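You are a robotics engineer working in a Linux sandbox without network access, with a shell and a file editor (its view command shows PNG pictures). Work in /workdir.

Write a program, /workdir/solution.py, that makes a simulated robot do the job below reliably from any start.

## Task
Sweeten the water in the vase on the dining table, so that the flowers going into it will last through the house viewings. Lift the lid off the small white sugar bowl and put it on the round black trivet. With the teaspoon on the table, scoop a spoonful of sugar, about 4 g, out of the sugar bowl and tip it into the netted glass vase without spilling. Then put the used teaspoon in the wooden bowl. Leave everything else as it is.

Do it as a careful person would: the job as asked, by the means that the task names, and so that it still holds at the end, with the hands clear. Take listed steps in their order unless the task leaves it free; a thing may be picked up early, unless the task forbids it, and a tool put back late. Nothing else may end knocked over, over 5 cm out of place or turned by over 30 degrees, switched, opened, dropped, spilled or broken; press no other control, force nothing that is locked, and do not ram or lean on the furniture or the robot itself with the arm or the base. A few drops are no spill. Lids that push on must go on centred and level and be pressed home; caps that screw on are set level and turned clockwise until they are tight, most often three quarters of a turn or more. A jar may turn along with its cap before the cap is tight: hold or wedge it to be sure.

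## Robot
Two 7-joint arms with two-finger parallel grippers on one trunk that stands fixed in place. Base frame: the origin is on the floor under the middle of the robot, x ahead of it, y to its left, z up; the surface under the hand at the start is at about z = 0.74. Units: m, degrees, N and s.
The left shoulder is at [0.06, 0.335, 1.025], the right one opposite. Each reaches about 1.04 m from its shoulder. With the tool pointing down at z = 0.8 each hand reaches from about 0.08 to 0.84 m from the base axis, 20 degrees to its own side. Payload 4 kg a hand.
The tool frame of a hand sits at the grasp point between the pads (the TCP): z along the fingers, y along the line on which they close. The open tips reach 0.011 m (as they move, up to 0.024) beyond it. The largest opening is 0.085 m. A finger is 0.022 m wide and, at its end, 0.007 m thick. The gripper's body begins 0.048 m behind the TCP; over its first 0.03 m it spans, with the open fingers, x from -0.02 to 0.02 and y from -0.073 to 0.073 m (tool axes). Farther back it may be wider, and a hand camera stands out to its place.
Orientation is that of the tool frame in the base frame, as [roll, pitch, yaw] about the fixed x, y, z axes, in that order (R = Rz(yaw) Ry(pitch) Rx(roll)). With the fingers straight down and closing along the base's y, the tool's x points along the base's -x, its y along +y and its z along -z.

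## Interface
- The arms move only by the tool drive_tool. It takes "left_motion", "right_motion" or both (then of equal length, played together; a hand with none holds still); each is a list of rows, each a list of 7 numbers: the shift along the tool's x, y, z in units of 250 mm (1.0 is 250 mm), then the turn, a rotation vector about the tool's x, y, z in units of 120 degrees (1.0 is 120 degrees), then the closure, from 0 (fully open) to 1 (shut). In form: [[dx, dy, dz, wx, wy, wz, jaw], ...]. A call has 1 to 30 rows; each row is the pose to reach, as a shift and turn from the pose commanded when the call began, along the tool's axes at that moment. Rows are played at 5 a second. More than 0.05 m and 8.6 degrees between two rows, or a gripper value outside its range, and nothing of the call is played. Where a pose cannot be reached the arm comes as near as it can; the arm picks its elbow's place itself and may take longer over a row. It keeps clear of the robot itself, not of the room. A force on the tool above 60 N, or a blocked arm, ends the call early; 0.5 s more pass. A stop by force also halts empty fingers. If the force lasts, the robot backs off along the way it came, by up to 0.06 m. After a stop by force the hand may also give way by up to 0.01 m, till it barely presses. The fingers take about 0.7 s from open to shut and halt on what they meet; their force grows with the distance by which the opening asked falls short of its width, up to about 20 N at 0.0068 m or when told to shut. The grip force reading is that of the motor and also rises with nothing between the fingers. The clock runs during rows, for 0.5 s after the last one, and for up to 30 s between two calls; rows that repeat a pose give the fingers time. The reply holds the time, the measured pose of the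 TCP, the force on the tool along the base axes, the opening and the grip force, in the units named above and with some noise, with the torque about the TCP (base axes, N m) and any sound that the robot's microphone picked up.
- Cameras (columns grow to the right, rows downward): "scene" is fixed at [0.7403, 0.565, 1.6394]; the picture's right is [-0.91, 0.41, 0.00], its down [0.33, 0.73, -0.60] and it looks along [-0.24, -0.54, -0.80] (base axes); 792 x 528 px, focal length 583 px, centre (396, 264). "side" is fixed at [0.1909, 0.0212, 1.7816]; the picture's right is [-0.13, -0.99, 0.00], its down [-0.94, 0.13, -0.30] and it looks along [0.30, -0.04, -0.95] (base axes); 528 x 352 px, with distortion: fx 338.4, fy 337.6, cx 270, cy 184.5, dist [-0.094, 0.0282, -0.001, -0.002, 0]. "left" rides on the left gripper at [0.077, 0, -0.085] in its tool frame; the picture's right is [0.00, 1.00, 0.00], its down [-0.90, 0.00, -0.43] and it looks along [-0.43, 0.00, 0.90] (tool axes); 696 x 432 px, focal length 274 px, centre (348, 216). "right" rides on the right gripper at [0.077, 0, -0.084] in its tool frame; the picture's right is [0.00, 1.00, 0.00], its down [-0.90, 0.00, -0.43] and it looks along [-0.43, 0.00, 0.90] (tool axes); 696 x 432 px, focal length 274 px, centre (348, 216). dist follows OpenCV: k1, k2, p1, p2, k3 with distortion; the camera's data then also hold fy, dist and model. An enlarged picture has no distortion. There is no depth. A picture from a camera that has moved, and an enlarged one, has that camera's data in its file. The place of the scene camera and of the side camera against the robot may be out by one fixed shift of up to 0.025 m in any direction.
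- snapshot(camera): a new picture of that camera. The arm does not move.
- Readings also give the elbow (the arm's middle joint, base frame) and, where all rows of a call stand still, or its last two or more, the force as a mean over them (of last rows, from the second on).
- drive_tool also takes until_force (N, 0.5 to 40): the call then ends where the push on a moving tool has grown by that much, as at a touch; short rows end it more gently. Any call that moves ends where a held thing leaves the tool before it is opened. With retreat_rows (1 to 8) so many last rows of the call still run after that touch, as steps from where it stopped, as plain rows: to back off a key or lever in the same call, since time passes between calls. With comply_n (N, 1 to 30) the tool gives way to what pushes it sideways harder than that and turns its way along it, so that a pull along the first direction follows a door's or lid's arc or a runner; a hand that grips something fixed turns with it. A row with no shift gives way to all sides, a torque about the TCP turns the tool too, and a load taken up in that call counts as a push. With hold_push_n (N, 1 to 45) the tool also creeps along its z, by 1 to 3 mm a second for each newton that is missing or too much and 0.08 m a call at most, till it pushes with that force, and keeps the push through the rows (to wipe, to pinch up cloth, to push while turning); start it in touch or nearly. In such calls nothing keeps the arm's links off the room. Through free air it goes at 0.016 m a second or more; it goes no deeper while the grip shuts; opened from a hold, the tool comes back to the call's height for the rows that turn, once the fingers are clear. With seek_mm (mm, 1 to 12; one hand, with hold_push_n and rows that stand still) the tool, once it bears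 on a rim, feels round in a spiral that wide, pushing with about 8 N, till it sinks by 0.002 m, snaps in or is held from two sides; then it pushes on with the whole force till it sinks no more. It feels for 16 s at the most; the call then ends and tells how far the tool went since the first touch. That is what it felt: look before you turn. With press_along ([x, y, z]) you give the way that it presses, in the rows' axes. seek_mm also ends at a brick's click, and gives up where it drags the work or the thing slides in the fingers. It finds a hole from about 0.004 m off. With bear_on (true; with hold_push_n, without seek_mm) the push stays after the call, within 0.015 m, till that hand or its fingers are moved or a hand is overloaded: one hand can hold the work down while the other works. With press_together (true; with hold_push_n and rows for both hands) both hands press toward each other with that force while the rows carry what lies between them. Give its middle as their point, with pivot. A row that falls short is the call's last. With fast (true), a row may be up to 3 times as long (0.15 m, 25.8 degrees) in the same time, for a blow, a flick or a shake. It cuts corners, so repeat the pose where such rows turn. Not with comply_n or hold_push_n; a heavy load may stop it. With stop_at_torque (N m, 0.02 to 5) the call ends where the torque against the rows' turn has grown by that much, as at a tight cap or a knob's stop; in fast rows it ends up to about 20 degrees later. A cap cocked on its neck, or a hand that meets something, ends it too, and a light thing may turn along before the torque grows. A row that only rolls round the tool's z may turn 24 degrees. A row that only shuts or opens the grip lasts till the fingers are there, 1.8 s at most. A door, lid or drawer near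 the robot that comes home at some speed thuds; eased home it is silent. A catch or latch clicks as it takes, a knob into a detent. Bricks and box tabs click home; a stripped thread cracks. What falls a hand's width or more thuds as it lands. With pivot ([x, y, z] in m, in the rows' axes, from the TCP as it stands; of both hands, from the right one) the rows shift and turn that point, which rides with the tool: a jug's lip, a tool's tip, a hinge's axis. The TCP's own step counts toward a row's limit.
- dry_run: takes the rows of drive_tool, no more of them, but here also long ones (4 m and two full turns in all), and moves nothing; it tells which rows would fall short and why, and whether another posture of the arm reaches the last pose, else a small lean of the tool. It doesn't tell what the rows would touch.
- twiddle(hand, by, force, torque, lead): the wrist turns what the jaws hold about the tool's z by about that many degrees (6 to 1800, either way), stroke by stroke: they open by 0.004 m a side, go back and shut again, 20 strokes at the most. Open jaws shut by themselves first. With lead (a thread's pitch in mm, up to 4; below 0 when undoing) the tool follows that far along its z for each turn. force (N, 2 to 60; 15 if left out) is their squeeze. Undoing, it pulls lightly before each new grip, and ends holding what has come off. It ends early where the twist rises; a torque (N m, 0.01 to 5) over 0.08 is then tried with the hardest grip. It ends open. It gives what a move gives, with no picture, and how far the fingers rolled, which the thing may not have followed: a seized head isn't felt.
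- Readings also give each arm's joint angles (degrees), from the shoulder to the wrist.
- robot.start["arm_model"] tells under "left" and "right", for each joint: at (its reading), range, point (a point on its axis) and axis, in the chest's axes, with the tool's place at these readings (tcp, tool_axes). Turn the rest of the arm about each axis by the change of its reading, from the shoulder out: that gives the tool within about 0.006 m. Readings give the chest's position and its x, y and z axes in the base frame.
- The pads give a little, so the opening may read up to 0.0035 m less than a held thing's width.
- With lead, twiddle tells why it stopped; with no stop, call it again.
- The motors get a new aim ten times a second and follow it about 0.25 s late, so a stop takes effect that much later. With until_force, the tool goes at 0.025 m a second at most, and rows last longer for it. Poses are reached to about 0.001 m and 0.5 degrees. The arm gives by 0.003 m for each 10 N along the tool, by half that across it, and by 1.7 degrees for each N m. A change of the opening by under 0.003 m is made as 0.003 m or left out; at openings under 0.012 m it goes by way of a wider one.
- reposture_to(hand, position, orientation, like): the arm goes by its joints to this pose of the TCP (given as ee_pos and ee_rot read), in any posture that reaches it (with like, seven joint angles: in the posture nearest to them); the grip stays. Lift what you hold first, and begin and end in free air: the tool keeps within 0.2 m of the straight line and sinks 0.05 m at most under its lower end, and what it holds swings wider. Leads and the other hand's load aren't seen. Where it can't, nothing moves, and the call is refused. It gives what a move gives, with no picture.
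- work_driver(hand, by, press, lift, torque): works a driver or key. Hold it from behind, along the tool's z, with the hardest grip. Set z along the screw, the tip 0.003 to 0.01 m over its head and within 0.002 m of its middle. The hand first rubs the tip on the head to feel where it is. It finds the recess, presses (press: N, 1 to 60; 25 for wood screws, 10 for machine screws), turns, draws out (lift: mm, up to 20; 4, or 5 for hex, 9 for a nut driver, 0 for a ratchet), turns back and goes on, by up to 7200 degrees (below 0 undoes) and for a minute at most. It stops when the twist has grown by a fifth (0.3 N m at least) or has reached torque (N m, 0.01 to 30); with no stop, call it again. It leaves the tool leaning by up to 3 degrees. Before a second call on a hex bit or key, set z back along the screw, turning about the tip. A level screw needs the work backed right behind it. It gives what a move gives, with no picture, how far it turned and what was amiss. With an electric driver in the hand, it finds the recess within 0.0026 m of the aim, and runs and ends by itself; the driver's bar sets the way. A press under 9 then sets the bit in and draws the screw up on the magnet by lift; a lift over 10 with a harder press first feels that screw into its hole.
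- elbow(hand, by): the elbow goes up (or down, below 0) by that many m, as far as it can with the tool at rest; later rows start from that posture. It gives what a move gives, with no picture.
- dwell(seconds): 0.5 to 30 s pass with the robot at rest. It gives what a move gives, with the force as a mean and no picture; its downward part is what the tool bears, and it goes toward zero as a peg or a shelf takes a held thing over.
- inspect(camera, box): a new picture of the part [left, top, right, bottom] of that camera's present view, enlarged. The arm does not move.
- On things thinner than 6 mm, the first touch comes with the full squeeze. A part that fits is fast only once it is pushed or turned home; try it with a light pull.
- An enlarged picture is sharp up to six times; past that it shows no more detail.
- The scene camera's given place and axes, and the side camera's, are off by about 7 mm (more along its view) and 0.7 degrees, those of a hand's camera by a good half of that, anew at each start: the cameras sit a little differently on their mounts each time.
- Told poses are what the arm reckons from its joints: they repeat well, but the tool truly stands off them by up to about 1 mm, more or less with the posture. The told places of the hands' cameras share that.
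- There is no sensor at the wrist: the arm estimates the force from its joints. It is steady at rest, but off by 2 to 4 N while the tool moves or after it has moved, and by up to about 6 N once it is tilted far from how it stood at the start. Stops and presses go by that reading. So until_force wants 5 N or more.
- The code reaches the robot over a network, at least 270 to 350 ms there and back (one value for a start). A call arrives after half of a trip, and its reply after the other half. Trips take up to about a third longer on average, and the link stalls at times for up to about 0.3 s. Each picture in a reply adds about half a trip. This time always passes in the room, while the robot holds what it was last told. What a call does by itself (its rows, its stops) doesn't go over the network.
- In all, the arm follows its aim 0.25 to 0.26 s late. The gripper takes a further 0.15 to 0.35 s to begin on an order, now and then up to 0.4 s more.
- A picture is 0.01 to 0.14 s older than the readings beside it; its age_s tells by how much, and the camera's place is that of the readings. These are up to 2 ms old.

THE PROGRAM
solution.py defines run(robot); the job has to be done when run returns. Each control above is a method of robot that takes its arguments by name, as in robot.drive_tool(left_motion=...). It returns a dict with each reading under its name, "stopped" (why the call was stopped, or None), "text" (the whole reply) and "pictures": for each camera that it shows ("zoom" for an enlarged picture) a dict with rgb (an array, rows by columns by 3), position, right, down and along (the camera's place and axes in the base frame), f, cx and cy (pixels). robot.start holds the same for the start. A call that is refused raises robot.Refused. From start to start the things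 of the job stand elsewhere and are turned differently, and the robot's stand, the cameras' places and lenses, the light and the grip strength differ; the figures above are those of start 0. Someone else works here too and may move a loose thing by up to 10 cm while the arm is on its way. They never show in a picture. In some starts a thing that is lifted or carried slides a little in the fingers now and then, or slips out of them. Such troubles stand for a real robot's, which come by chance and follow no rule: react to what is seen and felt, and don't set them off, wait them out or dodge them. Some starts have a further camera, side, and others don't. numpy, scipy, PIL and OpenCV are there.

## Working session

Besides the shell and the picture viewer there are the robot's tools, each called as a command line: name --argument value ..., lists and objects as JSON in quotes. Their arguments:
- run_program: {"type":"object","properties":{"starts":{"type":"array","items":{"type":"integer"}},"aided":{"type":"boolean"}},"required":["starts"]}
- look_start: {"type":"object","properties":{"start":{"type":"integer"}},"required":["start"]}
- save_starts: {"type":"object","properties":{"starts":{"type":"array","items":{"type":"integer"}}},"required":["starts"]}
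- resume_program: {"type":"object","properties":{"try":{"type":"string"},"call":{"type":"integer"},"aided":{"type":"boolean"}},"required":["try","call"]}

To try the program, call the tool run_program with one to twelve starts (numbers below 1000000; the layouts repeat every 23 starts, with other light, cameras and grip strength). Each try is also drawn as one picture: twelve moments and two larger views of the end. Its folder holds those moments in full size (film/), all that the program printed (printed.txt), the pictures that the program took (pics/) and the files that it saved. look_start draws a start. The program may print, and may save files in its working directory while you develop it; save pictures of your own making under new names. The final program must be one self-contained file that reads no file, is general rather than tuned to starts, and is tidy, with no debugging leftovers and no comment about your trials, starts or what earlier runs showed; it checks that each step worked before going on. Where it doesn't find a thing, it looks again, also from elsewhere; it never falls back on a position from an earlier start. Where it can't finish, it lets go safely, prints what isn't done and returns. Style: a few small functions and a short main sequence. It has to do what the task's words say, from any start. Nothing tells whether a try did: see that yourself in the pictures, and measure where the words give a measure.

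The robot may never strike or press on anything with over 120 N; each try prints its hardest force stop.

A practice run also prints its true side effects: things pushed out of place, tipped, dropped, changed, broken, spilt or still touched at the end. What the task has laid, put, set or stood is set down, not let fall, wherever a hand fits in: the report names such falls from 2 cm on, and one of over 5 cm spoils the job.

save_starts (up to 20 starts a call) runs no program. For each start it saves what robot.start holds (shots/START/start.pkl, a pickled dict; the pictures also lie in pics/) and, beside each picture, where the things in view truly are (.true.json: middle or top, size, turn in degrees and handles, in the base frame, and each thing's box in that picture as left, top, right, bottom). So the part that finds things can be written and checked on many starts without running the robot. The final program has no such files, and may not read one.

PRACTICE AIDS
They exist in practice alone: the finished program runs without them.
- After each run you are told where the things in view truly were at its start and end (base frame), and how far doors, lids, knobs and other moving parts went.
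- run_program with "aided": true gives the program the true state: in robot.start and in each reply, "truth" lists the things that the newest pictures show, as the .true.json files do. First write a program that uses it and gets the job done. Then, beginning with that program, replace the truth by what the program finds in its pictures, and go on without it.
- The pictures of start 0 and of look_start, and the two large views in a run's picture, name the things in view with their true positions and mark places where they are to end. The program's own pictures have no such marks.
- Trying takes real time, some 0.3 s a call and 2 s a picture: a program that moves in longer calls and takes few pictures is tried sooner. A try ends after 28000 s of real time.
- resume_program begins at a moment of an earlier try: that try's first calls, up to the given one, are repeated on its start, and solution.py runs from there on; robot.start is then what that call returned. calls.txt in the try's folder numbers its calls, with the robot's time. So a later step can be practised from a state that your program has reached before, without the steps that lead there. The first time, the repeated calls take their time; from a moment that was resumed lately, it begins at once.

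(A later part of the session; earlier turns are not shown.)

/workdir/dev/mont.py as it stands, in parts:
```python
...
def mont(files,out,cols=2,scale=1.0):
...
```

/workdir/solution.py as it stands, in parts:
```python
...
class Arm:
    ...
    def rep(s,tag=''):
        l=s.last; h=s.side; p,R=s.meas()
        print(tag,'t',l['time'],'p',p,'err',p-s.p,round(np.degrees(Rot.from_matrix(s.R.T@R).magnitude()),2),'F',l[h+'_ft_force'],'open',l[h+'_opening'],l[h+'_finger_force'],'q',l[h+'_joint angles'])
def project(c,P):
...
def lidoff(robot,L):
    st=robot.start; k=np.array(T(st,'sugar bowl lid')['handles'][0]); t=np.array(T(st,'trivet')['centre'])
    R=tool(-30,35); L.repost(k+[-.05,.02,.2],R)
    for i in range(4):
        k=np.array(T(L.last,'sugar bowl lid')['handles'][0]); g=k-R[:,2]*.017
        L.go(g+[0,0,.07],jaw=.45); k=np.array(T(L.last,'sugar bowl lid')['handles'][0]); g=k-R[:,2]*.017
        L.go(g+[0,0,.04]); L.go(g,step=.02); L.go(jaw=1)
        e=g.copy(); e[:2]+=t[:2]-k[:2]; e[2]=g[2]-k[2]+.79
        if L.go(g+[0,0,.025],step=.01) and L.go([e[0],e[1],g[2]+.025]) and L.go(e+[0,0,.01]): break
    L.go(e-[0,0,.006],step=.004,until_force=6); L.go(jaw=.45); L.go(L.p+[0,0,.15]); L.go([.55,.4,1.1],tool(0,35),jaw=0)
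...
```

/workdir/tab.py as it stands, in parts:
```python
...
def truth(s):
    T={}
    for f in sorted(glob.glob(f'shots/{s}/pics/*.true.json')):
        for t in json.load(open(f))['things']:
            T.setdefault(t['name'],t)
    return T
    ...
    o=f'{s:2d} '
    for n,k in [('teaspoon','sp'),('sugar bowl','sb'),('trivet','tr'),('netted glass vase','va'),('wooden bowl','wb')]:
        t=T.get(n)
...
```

```bash
mkdir -p /workdir/src; cd /workdir
cat > src/a_geo.py <<'E'
"""Put the sugar bowl's lid on the trivet, tip a spoonful of sugar into the vase,
and lay the teaspoon in the wooden bowl. Units are metres and degrees; poses are 4x4 matrices."""
import cv2
import numpy as np
from numpy.linalg import inv, norm
from scipy.optimize import least_squares
from scipy.spatial.transform import Rotation

TABLE = 0.740
SHOULDER = {"left": np.array([0.06, 0.335, 1.025]), "right": np.array([0.06, -0.335, 1.025])}
JOINT_SIGNS = {"left": (-1, 1, 1, 1, 1, 1, 1), "right": (1, 1, -1, 1, -1, 1, -1)}
UPPER_ARM, FOREARM, WRIST_TO_TCP = 0.4208, 0.3143, 0.3095
# Balls that cover the hand and its camera: x, y, z in the tool frame, radius.
HAND = np.array([(0, 0, .01, .015), (0, 0, -.03, .035), (0, 0, -.08, .055), (0, 0, -.15, .05),
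                 (0, 0, -.23, .05), (0, 0, -.31, .06), (.08, 0, -.1, .04)])
# The robot's own pole and arm bases as upright cylinders: x, y, top, radius.
TRUNK = [(0, 0, 2, .1), (.06, .335, 1.1, .1), (.06, -.335, 1.1, .1)]
# Radius and height of the round things. A thing's place is the middle of its foot.
SIZE = {"lid": (.039, .036), "sugar bowl": (.045, .065), "trivet": (.09, .018),
        "vase": (.066, .198), "wooden bowl": (.087, .113)}


class Trouble(Exception):
    """A step went otherwise than planned."""


def frame(at=(0, 0, 0), yaw=0, pitch=0, roll=0):
    pose = np.eye(4)
    pose[:3, :3] = Rotation.from_euler("ZYX", [yaw, pitch, roll], degrees=True).as_matrix()
    pose[:3, 3] = at
    return pose


def tool(at, heading, lean):
    """The hand leaning from straight down toward a heading, its camera ahead and on top."""
    return frame(at, heading, -lean, 180)


def raised(pose, by):
    return frame((0, 0, by)) @ pose


def bearing(vector):
    return np.degrees(np.arctan2(vector[1], vector[0]))


def to_pose(six):
    """Shifts and rotation vectors, (..., 6), as poses."""
    six = np.asarray(six, float)
    pose = np.zeros(six.shape[:-1] + (4, 4))
    pose[..., :3, :3] = Rotation.from_rotvec(six[..., 3:], degrees=True).as_matrix()
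    pose[..., :3, 3], pose[..., 3, 3] = six[..., :3], 1
    return pose


def offset(start, end):
    """Shift and rotation vector from one pose to another, in the first one's axes."""
    change = inv(start) @ end
    return np.r_[change[:3, 3], Rotation.from_matrix(change[:3, :3]).as_rotvec(degrees=True)]


def between(poses, step=.04, turn=8):
    """Straight legs through the poses, cut into short steps."""
    path = []
    for start, end in zip(poses, poses[1:]):
        leg = offset(start, end)
        count = int(max(norm(leg[:3]) / step, norm(leg[3:]) / turn)) + 1
        path += [start @ to_pose(leg * (k + 1) / count) for k in range(count)]
    return path


def clearance(poses, things):
    """The smallest gap between the hand at these poses and the things or the trunk."""
    x, y, z = (np.array(poses)[:, :3] @ np.c_[HAND[:, :3], np.ones(len(HAND))].T).transpose(1, 0, 2)
    posts = TRUNK + [(*at[:2], at[2] + SIZE[name][1], SIZE[name][0])
                     for name, at in things.items() if name in SIZE]
    return min((np.maximum(np.hypot(x - px, y - py) - radius, z - top) - HAND[:, 3]).min()
               for px, py, top, radius in posts)


def posture(side, pose):
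    """Joint angles that reach a pose with the elbow up."""
    wrist = pose[:3, 3] - WRIST_TO_TCP * pose[:3, 2] - SHOULDER[side]
    cosine = (wrist @ wrist - UPPER_ARM ** 2 - FOREARM ** 2) / (2 * UPPER_ARM * FOREARM)
    elbow = np.arccos(np.clip(cosine, -1, 1))
    tilt = np.arccos(wrist[2] / norm(wrist)) - np.arctan2(FOREARM * np.sin(elbow), UPPER_ARM + FOREARM * np.cos(elbow))
    hand = inv(frame(yaw=bearing(wrist), pitch=np.degrees(tilt + elbow))) @ pose @ frame(yaw=180)
    angles = Rotation.from_matrix(hand[:3, :3]).as_euler("ZYZ", degrees=True)
    mirrored = (angles * (1, -1, 1) + (360, 180, 360)) % 360 - 180
    angles = min(angles, mirrored, key=lambda a: abs(a[0]) + abs(a[2]) / 2)
    return np.r_[bearing(wrist), np.degrees(tilt), 0, np.degrees(elbow), angles]


class Arm:
    def __init__(self, robot, side):
        self.robot, self.side, self.jaw = robot, side, 0.0
        self.held = None  # name of what the fingers hold
        self.grip = None  # the tool's pose in the frame of the held spoon
        self.read(robot.start)
        self.camera = Camera(self)

    def read(self, reply):
        self.pose = frame(reply[self.side + "_ee_pos"], *reply[self.side + "_ee_rot"][::-1])
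        self.opening = reply[self.side + "_opening"]

    def move(self, *poses, step=.04, turn=8, jaw=None, **touch):
        """Go through the poses. With until_force the move ends at a touch; any other stop is trouble."""
        self.jaw = self.jaw if jaw is None else jaw
        path = between([self.pose, *poses], step, turn)
        for first in range(0, len(path), 30):
            rows = [[*(offset(self.pose, pose) / np.repeat([.25, 120], 3)).tolist(), self.jaw]
                    for pose in path[first:first + 30]]
            reply = self.robot.drive_tool(**{self.side + "_motion": rows}, **touch)
            self.read(reply)
            if self.held and (self.opening < .0015 or "left the tool" in (reply["stopped"] or "")):
                name, self.held = self.held, None
                raise Trouble(f"the {name} slipped out")
            if reply["stopped"] and touch:
                return
            miss = offset(self.pose, path[first + len(rows) - 1])
            if reply["stopped"] or norm(miss[:3]) > .012 or norm(miss[3:]) > 4:
                raise Trouble(reply["stopped"] or "the arm fell short of its aim")

    def fingers(self, jaw):
        self.move(self.pose, jaw=jaw)

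    def swing(self, pose):
        """Go through free air into the elbow-up posture."""
        turn = Rotation.from_matrix(pose[:3, :3]).as_euler("xyz", degrees=True)
        like = posture(self.side, pose) * JOINT_SIGNS[self.side]
        self.read(self.robot.reposture_to(hand=self.side, position=pose[:3, 3].tolist(),
                                          orientation=turn.tolist(), like=like.tolist()))

    def ease(self, poses, things):
        """How far these poses keep from joint limits and obstacles: 1 is ample, below 0 won't do."""
        joints = np.abs([posture(self.side, pose) for pose in poses])
        room = min((joints[:, 3] - 18).min(), (np.array([140, 170, 112, 172]) - joints[:, 3:]).min())
        return min(room / 20, clearance(poses, things) / .04, 1)

    def best(self, plan, at, things):
        """The easiest of the paths that plan(heading) gives for work at a place, and its ease."""
        ahead = bearing(at - SHOULDER[self.side])
        paths = [plan(ahead + aside) for aside in sorted(range(-100, 101, 10), key=abs)]
        eases = [self.ease(path, things) for path in paths]
        return paths[np.argmax(eases)], max(eases)

    def travel(self, goal, things, **how):
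        """Go up, across and down to a pose, no higher than the things on the way call for."""
        for height in np.arange(.86, 1.2, .03):
            corners = [raised(pose, max(0, height - pose[2, 3])) for pose in (self.pose, goal)]
            if clearance(between(corners), things) > (.1 if self.held else .03):
                break
        self.move(*corners, goal, **how)
E
cat > dev/stub.py <<'E'

# ---- stub vision: truth, pictures logged
import pickle
NAMES = {"lid": "sugar bowl lid", "sugar bowl": "sugar bowl", "trivet": "trivet", "vase": "netted glass vase", "wooden bowl": "wooden bowl", "spoon": "teaspoon"}
LOG = []; TRUTH = {}
def note(reply):
    for t in reply.get("truth", []): TRUTH[t["name"]] = t
class Camera:
    def __init__(self, arm):
        self.arm = arm; note(arm.robot.start)
        p = arm.robot.start["pictures"][arm.side]; self.lens = p
        m = np.eye(4); m[:3] = np.array([p["right"], p["down"], p["along"], p["position"]]).T
        self.mount = inv(arm.pose) @ m
    def look(self, tag, at=None, radius=None):
        a = self.arm
        if at is None: r = a.robot.snapshot(camera=a.side)
        else:
            x, y, z, _ = inv(a.pose @ self.mount) @ [*at, 1]; f = self.lens["f"]
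            u, v, h = self.lens["cx"] + f * x / z, self.lens["cy"] + f * y / z, f * radius / z
            r = a.robot.inspect(camera=a.side, box=[int(max(0, u - 1.6 * h)), int(max(0, v - h)), int(min(696, u + 1.6 * h)), int(min(432, v + h))])
        note(r); p = dict(list(r["pictures"].values())[0]); p["rgb"] = cv2.imencode(".png", p["rgb"])[1]
        pickle.dump(dict(tag=tag, side=a.side, pic=p, pose=a.pose, grip=a.grip, held=a.held, opening=a.opening, truth=dict(TRUTH), seen=[t["name"] for t in r["truth"]]), open(f"v{len(LOG):03d}_{tag}.pkl", "wb")); LOG.append(tag)
def true_place(name):
    t = TRUTH[NAMES[name]]
    if name == "spoon": return frame([*t["centre"][:2], TABLE], t["yaw"])
    return np.array([*t["centre"][:2], t["foot_top_z"][0]])
def survey_things(arms):
    for arm in arms:
        out = np.sign(SHOULDER[arm.side][1])
        arm.swing(tool((.55, out * .27, 1.15), 0, 55)); arm.camera.look("survey")
    for arm in arms:
        out = np.sign(SHOULDER[arm.side][1])
        for pose in (tool((.5, out * .26, 1.12), -out * 75, 25), tool((.5, out * .32, 1.12), out * 70, 30)):
            arm.move(pose); arm.camera.look("survey")
        park(arm)
    return {n: true_place(n) for n in NAMES}
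def locate(arm, name, things):
    arm.camera.look(name.replace(" ", "")); things[name] = true_place(name)
def measure_grip(arm):
    s = arm.pose @ inv(arm.grip); arm.camera.look("grip", (s @ [.02, 0, .009, 1])[:3], .05)
    t = TRUTH["teaspoon"]; c = (s @ [0, 0, .007, 1])[:3]; d = np.array(t["centre"]) - c
    print("  grip d", np.round(s[:3, :3].T @ d * 1000, 1), "tilt", t["tilt"], "pitch", round(-np.degrees(np.arcsin(s[2, 0])), 1), "open", arm.opening)
def measure_fill(arm):
    s = arm.pose @ inv(arm.grip); arm.camera.look("fill", (s @ [.047, 0, .009, 1])[:3], .03)
    return 1
E
cat > src/c_steps.py <<'E'


# The spoon's frame lies under its middle on the table, x toward its tip.
TIP, HOLLOW = frame((.07, 0, .009)), frame((.047, 0, .009))
# The pads' lower corner in the tool frame, the fingers shut.
CORNER = frame((-.011, 0, .0238))
HANDLE_GRIP = tool((-.029, 0, .0006), 0, 60) @ inv(CORNER)
# The stroke through the sugar: how far the tip is past the bowl's axis, its height over the foot, its pitch.
STROKE = [(.015, .08, 40), (.01, .05, 50), (.002, .025, 60), (.003, .0095, 61), (.012, .0095, 54), (.022, .0105, 47),
          (.03, .017, 39), (.034, .025, 32), (.035, .035, 25), (.034, .045, 18), (.031, .057, 9), (.027, .07, 1)]


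def park(arm):
    arm.move(raised(arm.pose, max(0, 1.1 - arm.pose[2, 3])))
    arm.swing(tool((.38, SHOULDER[arm.side][1], 1.25), 0, 30))


def nearest(arms, places):
    return min(arms, key=lambda arm: max(norm(at - SHOULDER[arm.side]) for at in places))


def approach(arm, things, name, plan, **how):
    """Hover over a thing until it is seen to lie where the path expects it; return that path."""
    others = {other: at for other, at in things.items() if other != name}
    for _ in range(4):
        expected = things[name]
        path, ease = arm.best(lambda heading: plan(expected, heading), expected, others)
        print(name, 'ease', round(ease, 2), 'heading', round(bearing(path[0][:3, 0])))
        arm.travel(path[0], things, **how)
        locate(arm, name, things)
        if norm(things[name] - expected) < .008:
            return [frame(things[name] - expected) @ pose for pose in path]
    raise Trouble(f"the {name} is not where it was seen")


def close_on(arm, name, least, most):
    arm.fingers(1)
    if not least < arm.opening < most:
        raise Trouble(f"the fingers missed the {name}")
    arm.held = name


def release(arm, jaw):
    arm.held = None
    arm.fingers(jaw)
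    arm.move(raised(arm.pose, .05), step=.015)


def over_knob(lid, heading):
    grasp = tool(lid + (0, 0, .032), heading, 30) @ frame((0, 0, -.017))
    return [raised(grasp, .045), grasp]


def move_lid(arm, things):
    if not arm.held:
        _, grasp = approach(arm, things, "lid", over_knob, jaw=.45)
        arm.move(grasp, step=.015)
        close_on(arm, "lid", .014, .026)
        arm.move(raised(grasp, .03), step=.01)
    del things["lid"]
    _, down = approach(arm, things, "trivet", lambda at, heading: over_knob(at + (0, 0, SIZE["trivet"][1]), heading))
    things["lid"] = things["trivet"] + (0, 0, SIZE["trivet"][1])
    arm.move(raised(down, .01), step=.015)
    arm.move(raised(down, -.006), step=.003, until_force=6)
    release(arm, .45)
    locate(arm, "lid", things)
    if norm((things["lid"] - things["trivet"])[:2]) > .04:
        raise Trouble("the lid is not on the trivet")
    park(arm)


def over_spoon(spoon, grip):
    return [raised(spoon @ grip, .05), spoon @ grip]


def sight_spoon(arm, things, grip):
    """Hover over the spoon in a grip; say whether it lies where it was expected."""
    expected = things["spoon"]
    hover = raised(expected @ grip, .05)
    if norm(offset(arm.pose, hover)[3:]) > 100:
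        arm.move(raised(arm.pose, max(0, 1.05 - arm.pose[2, 3])))
        arm.swing(raised(hover, .22))
    arm.travel(hover, things, jaw=.7)
    locate(arm, "spoon", things)
    miss = offset(expected, things["spoon"])
    return norm(miss[:3]) < .015 and norm(miss[3:]) < 12


def turn_spoon(arm, things):
    """Turn the spoon on the table so that its handle can be taken from behind."""
    upright = tool((0, 0, .002), 0, 10) @ inv(CORNER)
    if not sight_spoon(arm, things, upright):
        return
    at = things["spoon"][:3, 3]
    path, ease = arm.best(lambda heading: over_spoon(frame(at, heading), HANDLE_GRIP), at, things)
    print('turn ease', round(ease, 2), round(bearing(things['spoon'][:3, 0])), '->', round(bearing(path[1][:3, 0])))
    laid = path[1] @ inv(HANDLE_GRIP)
    ahead = bearing(at - SHOULDER[arm.side])
    start, end = ((bearing(pose[:3, 0]) - ahead + 180) % 360 - 180 for pose in (things["spoon"], laid))
    arm.move(things["spoon"] @ upright, step=.015)
    close_on(arm, "spoon", .003, .011)
    arm.move(*[raised(frame(at, ahead + yaw) @ upright, .004) for yaw in np.linspace(start, end, 4)], laid @ upright)
    things["spoon"] = laid
    release(arm, .7)


def take_spoon(arm, things):
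    for _ in range(6):
        ease = arm.ease(over_spoon(things["spoon"], HANDLE_GRIP), things)
        print('pick ease', round(ease, 2))
        if ease < .2:
            turn_spoon(arm, things)
        elif sight_spoon(arm, things, HANDLE_GRIP):
            break
    else:
        raise Trouble("the spoon's handle can't be reached")
    # Pressing the handle's flat end onto the table lays the spoon level and tells the table's height.
    grasp = things["spoon"] @ HANDLE_GRIP
    press = things["spoon"] @ frame((-.026, 0, .0022)) @ HANDLE_GRIP
    arm.move(raised(press, .007), step=.015, jaw=1)
    arm.move(raised(press, -.004), step=.0015, until_force=5)
    print('touch', round((arm.pose[2, 3] - press[2, 3]) * 1000, 1))
    arm.move(raised(press, .008))
    arm.move(raised(grasp, .01), jaw=.72)
    arm.move(grasp, step=.005)
    close_on(arm, "spoon", .006, .011)
    arm.grip = HANDLE_GRIP
    arm.move(raised(grasp, .03), step=.01)
    measure_grip(arm)


def spoon_at(arm, place, heading, ahead, up, pitch, roll=0, point=TIP):
    """The tool's pose that puts a point of the held spoon ahead of and above a place."""
    return frame(place, heading) @ frame((ahead, 0, up), 0, pitch, roll) @ inv(point) @ arm.grip


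def scoop(arm, things):
    def plan(bowl, heading):
        keys = [(.055, .11, 25), *STROKE, (.023, .1, -5), (.023, .11, -15), (.023, .12, -5)]
        return [spoon_at(arm, bowl, heading, *key) for key in keys]

    path = approach(arm, things, "sugar bowl", plan)
    before = arm.grip
    measure_grip(arm)
    path = [pose @ inv(before) @ arm.grip for pose in path]
    arm.move(path[1], step=.015, turn=6)
    arm.move(*path[2:-3], step=.007, turn=4.5)
    arm.move(*path[-3:], step=.012, turn=4)
    return measure_fill(arm)


def pour(arm, things):
    def plan(vase, heading):
        keys = [(-.03, .235, -5, 0), (0, .218, -4, 0), (0, .213, 10, 40), (0, .213, 20, 60), (0, .213, 25, 100)]
        paths = [[spoon_at(arm, vase, heading, ahead, up, pitch, way * roll, HOLLOW) for ahead, up, pitch, roll in keys]
                 for way in (1, -1)]
        return max(paths, key=lambda path: arm.ease(path, {}))

    path = approach(arm, things, "vase", plan, step=.02, turn=4)
    arm.move(*path[1:], path[-1], step=.012, turn=6)
    measure_fill(arm)
    arm.move(path[2], path[0], step=.02)


def put_away(arm, things):
    def plan(bowl, heading):
        return [spoon_at(arm, bowl, heading, .038, up, 38) for up in (.13, .018)]

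    if not arm.held:
        take_spoon(arm, things)
    _, down = approach(arm, things, "wooden bowl", plan)
    measure_grip(arm)
    arm.move(down, step=.015)
    arm.camera.look("lay")
    release(arm, .75)
    arm.move(raised(arm.pose, .06))
    arm.camera.look("laid")
    park(arm)


def sweeten(arm, things):
    if not arm.held:
        take_spoon(arm, things)
    scoop(arm, things)
    pour(arm, things)


def run(robot):
    arms = sorted((Arm(robot, side) for side in SHOULDER), key=lambda arm: arm.pose[1, 3] * SHOULDER[arm.side][1])
    things = survey_things(arms)
    lid_arm = nearest(arms, [things["lid"], things["trivet"]])
    spoon_arm = nearest(arms, [things["vase"], things["spoon"][:3, 3]])
    print(lid_arm.side, spoon_arm.side)
    for step, arm in ((move_lid, lid_arm), (sweeten, spoon_arm), (put_away, spoon_arm)):
        for attempt in range(4):
            try:
                step(arm, things)
                break
            except (Trouble, robot.Refused) as trouble:
                print("TROUBLE", step.__name__, trouble, np.round(arm.pose[:3, 3], 3))
                arm.move(raised(arm.pose, .05), jaw=arm.jaw if arm.held else .6)
                if not arm.held:
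                    arm.camera.look("dropped")
                    things["spoon"], things["lid"] = true_place("spoon"), true_place("lid")
                    print(TRUTH["teaspoon"]["centre"], TRUTH["teaspoon"]["tilt"])
        else:
            return
E
cat > mk.sh <<'E'
#!/bin/bash
cd /workdir
case "$1" in
stub) cat src/a_geo.py dev/stub.py src/c_steps.py > solution.py;;
log) cat src/a_geo.py src/b_vis.py src/c_steps.py dev/log.py > solution.py;;
*) cat src/a_geo.py src/b_vis.py src/c_steps.py > solution.py;;
esac
python3 -m py_compile solution.py && wc -l solution.py
E
chmod +x mk.sh; ./mk.sh stub
cat > /tmp/plan.py <<'E'
import sys; sys.path.insert(0,'/workdir'); from solution import *; import tab, pickle, types, time
for s in range(23):
    TRUTH.clear(); TRUTH.update(tab.truth(s))
    try: things={n:true_place(n) for n in NAMES}
    except KeyError as e: print(s,'missing',e); continue
    rb=types.SimpleNamespace(start=pickle.load(open(f'/workdir/shots/{s}/start.pkl','rb')))
    arms=[Arm(rb,x) for x in SHOULDER]
    la=nearest(arms,[things['lid'],things['trivet']]); A=nearest(arms,[things['vase'],things['spoon'][:3,3]]); A.grip=HANDLE_GRIP
    o=f'{s:2d} {la.side[0]}{A.side[0]} '
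    def B(arm,name,plan):
        global o
        at=things[name]; p,e=arm.best(lambda h:plan(at,h),at,{k:v for k,v in things.items() if k!=name and k!='lid'}); o+=f"{name[:4]} {e:5.2f} {bearing(p[0][:3,0]):4.0f} | "
    B(la,'lid',over_knob); B(la,'trivet',over_knob)
    at=things['spoon'][:3,3]; e=A.ease(over_spoon(things['spoon'],HANDLE_GRIP),things)
    e2=A.ease(over_spoon(things['spoon'],tool((0,0,.002),0,10)@inv(CORNER)),things)
    p,e3=A.best(lambda h:over_spoon(frame(at,h),HANDLE_GRIP),at,things); o+=f"pick {e:5.2f} up {e2:5.2f} turn {e3:5.2f} {bearing(p[0][:3,0]):4.0f} | "
    B(A,'sugar bowl',lambda b,h:[spoon_at(A,b,h,*k) for k in [(.055,.11,25),*STROKE,(.023,.1,-5),(.023,.11,-15),(.023,.12,-5)]])
    keys=[(-.03,.235,-5,0),(0,.218,-4,0),(0,.213,10,40),(0,.213,20,60),(0,.213,25,100)]
    t=time.time()
    B(A,'vase',lambda v,h:max([[spoon_at(A,v,h,a,u,p,w*r,HOLLOW) for a,u,p,r in keys] for w in (1,-1)],key=lambda p:A.ease(p,{})))
    t=time.time()-t
    B(A,'wooden bowl',lambda b,h:[spoon_at(A,b,h,.038,u,38) for u in (.13,.018)])
    print(o,round(t,1))
E
python3 /tmp/plan.py 2>&1 | grep -v -i gimbal
```

```text
405 solution.py
 0 lr lid  0.40  -28 | triv  1.00   -6 | pick -2.00 up  0.35 turn  1.00  -56 | suga  0.76   78 | vase  1.00   24 | wood  1.00   54 |  0.0
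 1 lr lid  0.40  -34 | triv  1.00  -12 | pick -0.51 up  1.00 turn  1.00   53 | suga  1.00   77 | vase  1.00   21 | wood  1.00  -37 |  0.0
 2 lr lid  0.40  -34 | triv  1.00  -12 | pick  0.22 up  0.59 turn  0.92   55 | suga  1.00   67 | vase  1.00   16 | wood  1.00  104 |  0.0
 3 lr lid  0.40  -34 | triv  1.00  -12 | pick -0.74 up  0.85 turn  1.00   70 | suga  1.00   67 | vase  1.00   19 | wood  1.00  -15 |  0.0
 4 rr lid  0.40    8 | triv  1.00   32 | pick -1.38 up  0.93 turn  1.00  -44 | suga  1.00   58 | vase  1.00    4 | wood  1.00  -68 |  0.0
 5 lr lid  0.40  -35 | triv  1.00  -15 | pick  0.60 up  1.00 turn  1.00   42 | suga  1.00  -19 | vase  1.00   14 | wood  1.00  -52 |  0.0
 6 ll lid  0.40  -23 | triv  1.00   -1 | pick -1.09 up  0.33 turn  1.00  -27 | suga  0.70  -33 | vase  1.00  -19 | wood  1.00  -46 |  0.0
 7 lr lid  0.40  -34 | triv  1.00  -12 | pick -1.39 up  1.00 turn  1.00  -61 | suga  1.00   67 | vase  1.00   18 | wood  1.00   87 |  0.0
 8 lr lid  0.40  -30 | triv  1.00   -7 | pick -0.90 up  1.00 turn  1.00   42 | suga  1.00   60 | vase  1.00   20 | wood  1.00  -49 |  0.0
 9 lr lid  0.40  -37 | triv  1.00  -16 | pick -1.68 up -0.35 turn  1.00   65 | suga  1.00   62 | vase  1.00   13 | wood  1.00  117 |  0.0
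10 lr lid  0.40  -35 | triv  1.00  -15 | pick  0.84 up  1.00 turn  1.00   20 | suga  1.00   61 | vase  1.00   13 | wood  1.00  -46 |  0.0
11 rr lid  0.40    8 | triv  1.00   32 | pick -0.05 up  1.00 turn  1.00   32 | suga  1.00   58 | vase  1.00    4 | wood  1.00  -42 |  0.0
12 lr lid  0.40  -30 | triv  1.00   -7 | pick -0.67 up  1.00 turn  1.00   51 | suga  1.00   70 | vase  1.00   22 | wood  1.00  -23 |  0.0
13 rr lid  0.40    8 | triv  1.00   32 | pick  0.13 up  0.92 turn  1.00   42 | suga  1.00  -42 | vase  1.00    2 | wood  0.91  -89 |  0.0
14 lr lid  0.40  -34 | triv  1.00  -12 | pick -0.71 up  0.63 turn  1.00   64 | suga  1.00   67 | vase  1.00   18 | wood  1.00  125 |  0.0
15 ll lid  0.40  -30 | triv  1.00   -7 | pick -0.98 up -0.90 turn  1.00  -22 | suga  1.00  -60 | vase  1.00  -29 | wood  1.00 -133 |  0.0
16 ll lid  0.40  -27 | triv  1.00   -2 | pick  0.59 up -0.90 turn  1.00  -86 | suga  1.00  -67 | vase  1.00  -19 | wood  1.00 -122 |  0.0
17 lr lid  0.40  -40 | triv  1.00   -7 | pick -0.96 up  1.00 turn  1.00  -33 | suga  1.00   80 | vase  1.00   19 | wood  1.00   11 |  0.0
18 lr lid  0.40  -34 | triv  1.00  -12 | pick -0.13 up  1.00 turn  1.00   50 | suga  1.00   67 | vase  1.00   17 | wood  1.00  137 |  0.0
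19 lr lid  0.40  -57 | triv  1.00  -16 | pick -1.14 up  1.00 turn  1.00   46 | suga  1.00   72 | vase  1.00   20 | wood  1.00  -15 |  0.0
20 ll lid  0.40   11 | triv  1.00   35 | pick  1.00 up  1.00 turn  1.00    8 | suga  1.00  -29 | vase  1.00    6 | wood  1.00  -93 |  0.0
21 lr lid  0.40  -28 | triv  1.00   -6 | pick  1.00 up  1.00 turn  1.00   35 | suga  1.00   58 | vase  1.00   18 | wood  1.00  -13 |  0.0
22 lr lid  0.40  -34 | triv  1.00  -12 | pick  0.27 up  0.81 turn  1.00   77 | suga  1.00   67 | vase  1.00   19 | wood  1.00  101 |  0.0
```

```bash
cd /workdir; python3 - <<'E'
import re
a=open('src/a_geo.py').read()
a=a.replace('''# Balls that cover the hand and its camera: x, y, z in the tool frame, radius.''','''# Balls that cover the hand, its camera and the spoon: x, y, z in the tool frame, radius.''')
a=a.replace("(.08, 0, -.1, .04)])","(.08, 0, -.1, .04), (.035, 0, .09, .02)])")
i=a.index('def clearance'); j=a.index('def posture')
a=a[:i]+'''def clearance(poses, things, posts=()):
    """The smallest gap between the hand at these poses and the things or further posts."""
    x, y, z = (np.array(poses)[:, :3] @ np.c_[HAND[:, :3], np.ones(len(HAND))].T).transpose(1, 0, 2)
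    posts = [*posts] + [(*place[:2, 3], place[2, 3] + SIZE[name][1], SIZE[name][0])
                        for name, place in things.items() if name in SIZE]
    return min((np.maximum(np.hypot(x - px, y - py) - radius, z - top) - HAND[:, 3]).min()
               for px, py, top, radius in posts)


'''+a[j:]
a=a.replace('''def to_pose(six)''','''def apart(one, other):
    return norm(one[:2, 3] - other[:2, 3])


def to_pose(six)''')
i=a.index('    def ease(')
a=a[:i]+'''    def ease(self, poses, things):
        """How far these poses keep from joint limits and obstacles: 1 is ample, below 0 won't do."""
        joints = np.abs([posture(self.side, pose) for pose in poses])
        room = min((joints[:, 3] - 18).min(), (np.array([140, 170, 112, 172]) - joints[:, 3:]).min())
        return min(room / 20, clearance(poses, things, TRUNK) / .04, 1)

    def ahead(self, place):
        return bearing(place[:3, 3] - SHOULDER[self.side])

    def travel(self, goal, things, **how):
        """Go up, across and down to a pose, no higher than the things on the way call for."""
        if not self.held and norm(offset(self.pose, goal)[3:]) > 100:
            self.move(at_least(self.pose, 1.05))
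            self.swing(at_least(goal, 1.05))
        for height in np.arange(TABLE + .12, 1.1, .02):
            corners = [at_least(self.pose, height), at_least(goal, height)]
            if clearance(between(corners), things) > .025:
                break
        self.move(*corners, goal, **how)
'''
a=a.replace('''def bearing(vector)''','''def at_least(pose, height):
    return raised(pose, max(0, height - pose[2, 3]))


def bearing(vector)''')
open('src/a_geo.py','w').write(a)
s=open('dev/stub.py').read()
s=s.replace('return np.array([*t["centre"][:2], t["foot_top_z"][0]])','return frame([*t["centre"][:2], t["foot_top_z"][0]])')
open('dev/stub.py','w').write(s)
E
cat > src/c_steps.py <<'E'


# The spoon's frame lies under its middle on the table, x toward its tip.
TIP, HOLLOW = frame((.07, 0, .009)), frame((.047, 0, .009))
# The pads' lower corner in the tool frame, the fingers shut.
CORNER = frame((-.011, 0, .0238))
HANDLE_GRIP = tool((-.029, 0, .0006), 0, 60) @ inv(CORNER)
# The stroke through the sugar: how far the tip is past the bowl's axis, its height over the foot, its pitch.
STROKE = [(.015, .08, 40), (.01, .05, 50), (.002, .025, 60), (.003, .0095, 61), (.012, .0095, 54), (.022, .0105, 47),
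          (.03, .017, 39), (.034, .025, 32), (.035, .035, 25), (.034, .045, 18), (.031, .057, 9), (.027, .07, 1)]


def park(arm):
    arm.move(at_least(arm.pose, 1.05))
    arm.swing(tool((.38, SHOULDER[arm.side][1], 1.25), 0, 30))


def arm_for(arms, *places):
    return arms["left" if sum(place[1, 3] for place in places) > 0 else "right"]


def approach(arm, things, name, plan, **how):
    """Take the easiest of the paths that plan(place, heading) offers and hover at its start,
    until the thing is seen to lie where the path expects it. Return the path, trued up."""
    for _ in range(4):
        place = things[name]
        others = {other: at for other, at in things.items() if apart(at, place) > .05}
        paths = [path for aside in sorted(range(-100, 101, 10), key=abs)
                 for path in plan(place, arm.ahead(place) + aside)]
        path = max(paths, key=lambda path: arm.ease(path, others))
        print(name, 'ease', round(arm.ease(path, others), 2), 'heading', round(bearing(path[0][:3, 0])))
        arm.travel(path[0], things, **how)
        locate(arm, name, things)
        miss = offset(place, things[name])
        if norm(miss[:3]) < .012 and norm(miss[3:]) < 10:
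            return [things[name] @ inv(place) @ pose for pose in path]
    raise Trouble(f"the {name} is not where it was seen")


def close_on(arm, name, least, most):
    arm.fingers(1)
    if not least < arm.opening < most:
        raise Trouble(f"the fingers missed the {name}")
    arm.held = name


def release(arm, jaw):
    arm.held = None
    arm.fingers(jaw)
    arm.move(raised(arm.pose, .05), step=.015)


def by_knob(lid, heading):
    grasp = lid @ tool((0, 0, .032), heading, 30) @ frame((0, 0, -.017))
    yield [raised(grasp, .045), grasp]


def move_lid(arm, things):
    if not arm.held:
        _, grasp = approach(arm, things, "lid", by_knob, jaw=.45)
        arm.move(grasp, step=.015)
        close_on(arm, "lid", .014, .026)
        arm.move(raised(grasp, .03), step=.01)
    del things["lid"]
    _, down = approach(arm, things, "trivet", lambda trivet, heading: by_knob(raised(trivet, SIZE["trivet"][1]), heading))
    things["lid"] = raised(things["trivet"], SIZE["trivet"][1])
    arm.move(raised(down, .01), step=.015)
    arm.move(raised(down, -.006), step=.003, until_force=6)
    print('lid touch', round((arm.pose[2, 3] - down[2, 3]) * 1000, 1))
    release(arm, .45)
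    locate(arm, "lid", things)
    if apart(things["lid"], things["trivet"]) > .04:
        raise Trouble("the lid is not on the trivet")
    park(arm)


def by_handle(spoon, heading=None):
    yield [raised(spoon @ HANDLE_GRIP, .05), spoon @ HANDLE_GRIP]


def turn_spoon(arm, things):
    """Turn the spoon on the table so that its handle can be taken from behind."""
    def plan(spoon, heading):
        at, ahead = spoon[:3, 3], arm.ahead(spoon)
        for flip in (0, 180):
            start, end = ((yaw + flip - ahead + 180) % 360 - 180 for yaw in (bearing(spoon[:3, 0]), heading))
            turning = [tool(at + (0, 0, .03), ahead + yaw, 0) for yaw in np.linspace(start, end, 4)]
            yield [raised(turning[0], .05), *turning, frame(at, heading) @ HANDLE_GRIP]

    _, *turning, handle = approach(arm, things, "spoon", plan, jaw=.3)
    arm.move(raised(turning[0], .01), jaw=.7, step=.015)
    arm.move(raised(turning[0], -.004), until_force=10)
    close_on(arm, "spoon", .003, .011)
    arm.move(*turning, raised(turning[-1], -.004))
    things["spoon"] = handle @ inv(HANDLE_GRIP)
    release(arm, .7)


def take_spoon(arm, things):
    print('pick ease', round(arm.ease(next(by_handle(things["spoon"])), things), 2))
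    if arm.ease(next(by_handle(things["spoon"])), things) < .3:
        turn_spoon(arm, things)
    _, grasp = approach(arm, things, "spoon", by_handle, jaw=.3)
    # Pressing the handle's flat end onto the table lays the spoon level and tells the table's height.
    press = things["spoon"] @ frame((-.026, 0, .0016)) @ HANDLE_GRIP
    arm.move(raised(press, .04), jaw=1)
    arm.move(raised(press, .007), step=.015)
    arm.move(raised(press, -.004), step=.0015, until_force=5)
    print('touch', round((arm.pose[2, 3] - press[2, 3]) * 1000, 1))
    arm.move(raised(press, .008))
    arm.move(raised(grasp, .012), jaw=.72)
    arm.move(grasp, step=.005)
    close_on(arm, "spoon", .006, .011)
    arm.grip = HANDLE_GRIP
    arm.move(raised(grasp, .03), step=.01)
    measure_grip(arm)


def spoon_at(arm, place, heading, ahead, up, pitch, roll=0, point=TIP):
    """The tool's pose that puts a point of the held spoon ahead of and above a place."""
    return place @ frame(yaw=heading) @ frame((ahead, 0, up), 0, pitch, roll) @ inv(point) @ arm.grip


def scoop(arm, things):
    def plan(bowl, heading):
        keys = [(.055, .11, 25), *STROKE, (.023, .1, -5), (.023, .11, -15), (.023, .12, -5)]
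        yield [spoon_at(arm, bowl, heading, *key) for key in keys]

    path = approach(arm, things, "sugar bowl", plan)
    before = arm.grip
    measure_grip(arm)
    path = [pose @ inv(before) @ arm.grip for pose in path]
    arm.move(path[1], step=.015, turn=6)
    arm.move(*path[2:-3], step=.007, turn=4.5)
    arm.move(*path[-3:], step=.012, turn=4)
    return measure_fill(arm)


def pour(arm, things):
    def plan(vase, heading):
        keys = [(-.03, .24, -5, 0), (0, .218, -4, 0), (0, .213, 10, 40), (0, .213, 20, 60), (0, .213, 25, 100)]
        for way in (1, -1):
            yield [spoon_at(arm, vase, heading, ahead, up, pitch, way * roll, HOLLOW) for ahead, up, pitch, roll in keys]

    path = approach(arm, things, "vase", plan, step=.02, turn=4)
    arm.move(*path[1:], path[-1], step=.012, turn=6)
    arm.move(path[2], path[0], step=.02)
    measure_fill(arm)


def put_away(arm, things):
    def plan(bowl, heading):
        yield [spoon_at(arm, bowl, heading, .038, up, 38) for up in (.13, .018)]

    if not arm.held:
        take_spoon(arm, things)
    _, down = approach(arm, things, "wooden bowl", plan)
    measure_grip(arm)
    arm.move(down, step=.015)
    arm.camera.look("lay"); print(TRUTH["teaspoon"]["centre"], TRUTH["teaspoon"]["tilt"])
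    release(arm, .75)
    arm.move(raised(arm.pose, .06))
    arm.camera.look("laid"); print(TRUTH["teaspoon"]["centre"], TRUTH["teaspoon"]["tilt"])
    park(arm)


def sweeten(arm, things):
    if not arm.held:
        take_spoon(arm, things)
    scoop(arm, things)
    pour(arm, things)


def run(robot):
    arms = {side: Arm(robot, side) for side in SHOULDER}
    things = survey_things(sorted(arms.values(), key=lambda arm: arm.pose[1, 3] * SHOULDER[arm.side][1]))
    lid_arm = arm_for(arms, things["lid"], things["trivet"])
    spoon_arm = arm_for(arms, things["vase"], things["spoon"])
    for step, arm in ((move_lid, lid_arm), (sweeten, spoon_arm), (put_away, spoon_arm)):
        for attempt in range(4):
            try:
                step(arm, things)
                break
            except (Trouble, robot.Refused) as trouble:
                print("TROUBLE", step.__name__, trouble, np.round(arm.pose[:3, 3], 3))
                arm.move(raised(arm.pose, .05), jaw=arm.jaw if arm.held else .6)
                if not arm.held:
                    arm.camera.look("dropped")
                    things["spoon"], things["lid"] = true_place("spoon"), true_place("lid")
                    print(TRUTH["teaspoon"]["centre"], TRUTH["teaspoon"]["tilt"])
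        else:
            return
E
./mk.sh stub
```

```text
397 solution.py
```

run_program --starts '[21,4,6]' --aided true

```text
start 21: the program ran to its end; ended at 152 s after 64 calls; force stops 0; side effects: none; picture: runs/021_start21/film.png
truly, at the start (base frame, m): sugar bowl lid middle [0.68, 0.0, 0.816], turned -90.0 degrees; trivet middle [0.67, 0.27, 0.749], turned -90.0 degrees; teaspoon middle [0.706, -0.281, 0.747], turned 86.0 degrees; sugar bowl middle [0.68, 0.0, 0.772], turned -90.0 degrees; netted glass vase middle [0.896, -0.058, 0.839], turned 2.0 degrees; wooden bowl middle [0.43, -0.053, 0.798], turned -140.0 degrees; checked place mat middle [0.411, 0.084, 0.741], its own corners [[0.262, 0.311, 0.742], [0.264, -0.131, 0.742], [0.556, -0.138, 0.742], [0.555, 0.304, 0.742]], 100% lying open; salt shaker middle [0.5, 0.45, 0.784], turned -90.0 degrees
truly, at the end (base frame, m): sugar bowl lid middle [0.671, 0.27, 0.776], turned -67.0 degrees; trivet middle [0.67, 0.27, 0.749], turned -90.0 degrees; teaspoon middle [0.415, -0.05, 0.789], turned -12.0 degrees; sugar bowl middle [0.68, 0.0, 0.772], turned -90.0 degrees; netted glass vase middle [0.896, -0.058, 0.839], turned 2.0 degrees; wooden bowl middle [0.43, -0.053, 0.798], turned -140.0 degrees
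lid ease 1 heading -28
trivet ease 1 heading -6
lid touch 0.1
pick ease 1
spoon ease 1 heading 86
touch -0.1
  grip d [-0.  -0.5 -0.2] tilt 3 pitch -0.1 open 0.008
sugar bowl ease 1 heading 58
  grip d [-0.2  0.8  0.6] tilt 25 pitch 25.3 open 0.008
vase ease 1 heading 18
wooden bowl ease 1 heading -13
  grip d [-0.8  0.7 -0.4] tilt 38 pitch 38.0 open 0.008
[0.412, -0.048, 0.802] 38
[0.415, -0.05, 0.789] 35

start 4: the program ran to its end; ended at 179 s after 76 calls; force stops 0; side effects: none; picture: runs/021_start4/film.png
truly, at the start (base frame, m): sugar bowl lid middle [0.63, -0.25, 0.816], turned -90.0 degrees; trivet middle [0.62, 0.02, 0.749], turned -90.0 degrees; teaspoon middle [0.658, -0.596, 0.747], turned 122.0 degrees; sugar bowl middle [0.63, -0.25, 0.772], turned -90.0 degrees; netted glass vase middle [1.034, -0.275, 0.839], turned 45.0 degrees; wooden bowl middle [0.336, -0.16, 0.798], turned -113.0 degrees; checked place mat middle [0.361, -0.166, 0.741], its own corners [[0.212, 0.061, 0.742], [0.214, -0.381, 0.742], [0.506, -0.388, 0.742], [0.505, 0.054, 0.742]], 100% lying open
truly, at the end (base frame, m): sugar bowl lid middle [0.621, 0.02, 0.776], turned -70.0 degrees; trivet middle [0.62, 0.02, 0.749], turned -90.0 degrees; teaspoon middle [0.328, -0.141, 0.795], turned -68.0 degrees; sugar bowl middle [0.63, -0.25, 0.772], turned -90.0 degrees; netted glass vase middle [1.034, -0.275, 0.839], turned 45.0 degrees; wooden bowl middle [0.336, -0.16, 0.798], turned -113.0 degrees
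lid ease 1 heading 8
trivet ease 1 heading 32
lid touch 1.0
pick ease -1.38
spoon ease 1 heading 122
spoon ease 1 heading 125
spoon ease 1 heading 16
touch 1.6
  grip d [-0.9 -1.3 -0.6] tilt 3 pitch 0.1 open 0.0079
sugar bowl ease 1 heading 58
  grip d [-0.8 -1.6 -0.6] tilt 25 pitch 25.1 open 0.0076
vase ease 1 heading 4
wooden bowl ease 1 heading -68
  grip d [-0.2 -0.1  1.2] tilt 38 pitch 37.9 open 0.0079
[0.33, -0.144, 0.803] 38
[0.328, -0.141, 0.795] 41

start 6: the program crashed; ended at 131 s after 57 calls; force stops 0; side effects: tea spoon is still touched; picture: runs/021_start6/film.png
truly, at the start (base frame, m): sugar bowl lid middle [0.73, 0.05, 0.816], turned -90.0 degrees; trivet middle [0.72, 0.32, 0.749], turned -90.0 degrees; teaspoon middle [0.472, -0.302, 0.747], turned -64.0 degrees; sugar bowl middle [0.73, 0.05, 0.772], turned -90.0 degrees; netted glass vase middle [0.896, 0.054, 0.839], turned -44.0 degrees; wooden bowl middle [0.441, -0.064, 0.798], turned -47.0 degrees; checked place mat middle [0.461, 0.134, 0.741], its own corners [[0.312, 0.361, 0.742], [0.314, -0.081, 0.742], [0.606, -0.088, 0.742], [0.605, 0.354, 0.742]], 100% lying open
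truly, at the end (base frame, m): sugar bowl lid middle [0.72, 0.32, 0.776], turned -48.0 degrees; trivet middle [0.72, 0.32, 0.749], turned -90.0 degrees; teaspoon middle [0.699, 0.032, 0.854], turned 28.0 degrees; sugar bowl middle [0.73, 0.05, 0.772], turned -90.0 degrees; netted glass vase middle [0.896, 0.054, 0.839], turned -44.0 degrees; wooden bowl middle [0.441, -0.064, 0.798], turned -47.0 degrees; checked place mat middle [0.461, 0.134, 0.741], its own corners [[0.312, 0.361, 0.742], [0.314, -0.081, 0.742], [0.606, -0.088, 0.742], [0.605, 0.354, 0.742]], 100% lying open
lid ease 1 heading -43
trivet ease 1 heading -1
lid touch 0.4
pick ease -1.09
spoon ease 1 heading -64
spoon ease 1 heading -58
spoon ease 1 heading 57
touch 0.7
  grip d [ 0.2 -0.3  0. ] tilt 1 pitch -0.0 open 0.008
sugar bowl ease -0.9 heading 30
  grip d [ 0.  -1.1  0.3] tilt 26 pitch 25.3 open 0.008
TROUBLE sweeten the arm fell short of its aim [0.691 0.028 0.875]
Traceback (most recent call last):
  File "solution.py", line 387, in run
    step(arm, things)
    ~~~~^^^^^^^^^^^^^
  File "solution.py", line 375, in sweeten
    scoop(arm, things)
    ~~~~~^^^^^^^^^^^^^
  File "solution.py", line 339, in scoop
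    arm.move(*path[2:-3], step=.007, turn=4.5)
    ~~~~~~~~^^^^^^^^^^^^^^^^^^^^^^^^^^^^^^^^^^
  File "solution.py", line 130, in move
    raise Trouble(reply["stopped"] or "the arm fell short of its aim")
<run_path>.Trouble: the arm fell short of its aim

During handling of the above exception, another exception occurred:

Traceback (most recent call last):
  File "solution.py", line 391, in run
    arm.move(raised(arm.pose, .05), jaw=arm.jaw if arm.held else .6)
    ~~~~~~~~^^^^^^^^^^^^^^^^^^^^^^^^^^^^^^^^^^^^^^^^^^^^^^^^^^^^^^^^
  File "solution.py", line 130, in move
    raise Trouble(reply["stopped"] or "the arm fell short of its aim")
<run_path>.Trouble: the arm fell short of its aim
```

View /workdir/runs/021_start4/film.png

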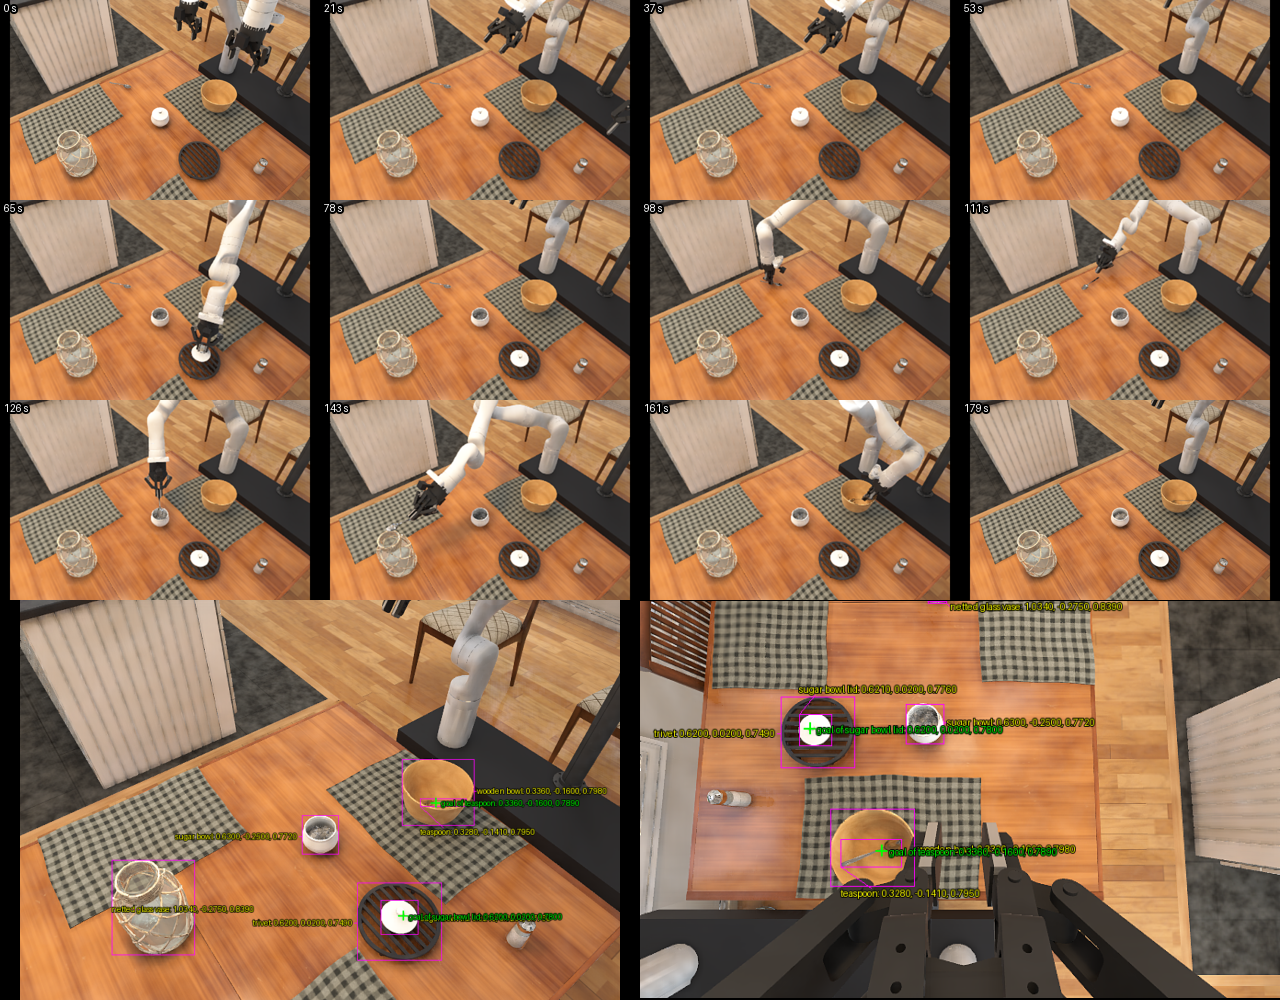

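```bash
cd /workdir
cat > dev/ds.py <<'E'
import glob,pickle,cv2,numpy as np,sys
sys.path.insert(0,'/workdir/dev'); from mont import mont
def load(f):
    d=pickle.load(open(f,'rb')); d['pic']['rgb']=cv2.imdecode(d['pic']['rgb'],1); d['file']=f; return d
def files(run,tag='*'): return sorted(glob.glob(f'/workdir/runs/{run}/v*_{tag}.pkl'))
if __name__=='__main__':
    fs=sum([files(sys.argv[3],t) for t in sys.argv[4:]],[]); print([f.split('/')[-1] for f in fs])
    mont([load(f)['pic']['rgb'][...,::-1] for f in fs],'/workdir/m.png',int(sys.argv[1]),float(sys.argv[2]))
E
python3 dev/ds.py 5 .5 021_start4 '*'
```

```text
['v000_survey.pkl', 'v001_survey.pkl', 'v002_survey.pkl', 'v003_survey.pkl', 'v004_survey.pkl', 'v005_survey.pkl', 'v006_lid.pkl', 'v007_trivet.pkl', 'v008_lid.pkl', 'v009_spoon.pkl', 'v010_spoon.pkl', 'v011_spoon.pkl', 'v012_grip.pkl', 'v013_sugarbowl.pkl', 'v014_grip.pkl', 'v015_fill.pkl', 'v016_vase.pkl', 'v017_fill.pkl', 'v018_woodenbowl.pkl', 'v019_grip.pkl', 'v020_lay.pkl', 'v021_laid.pkl']
```

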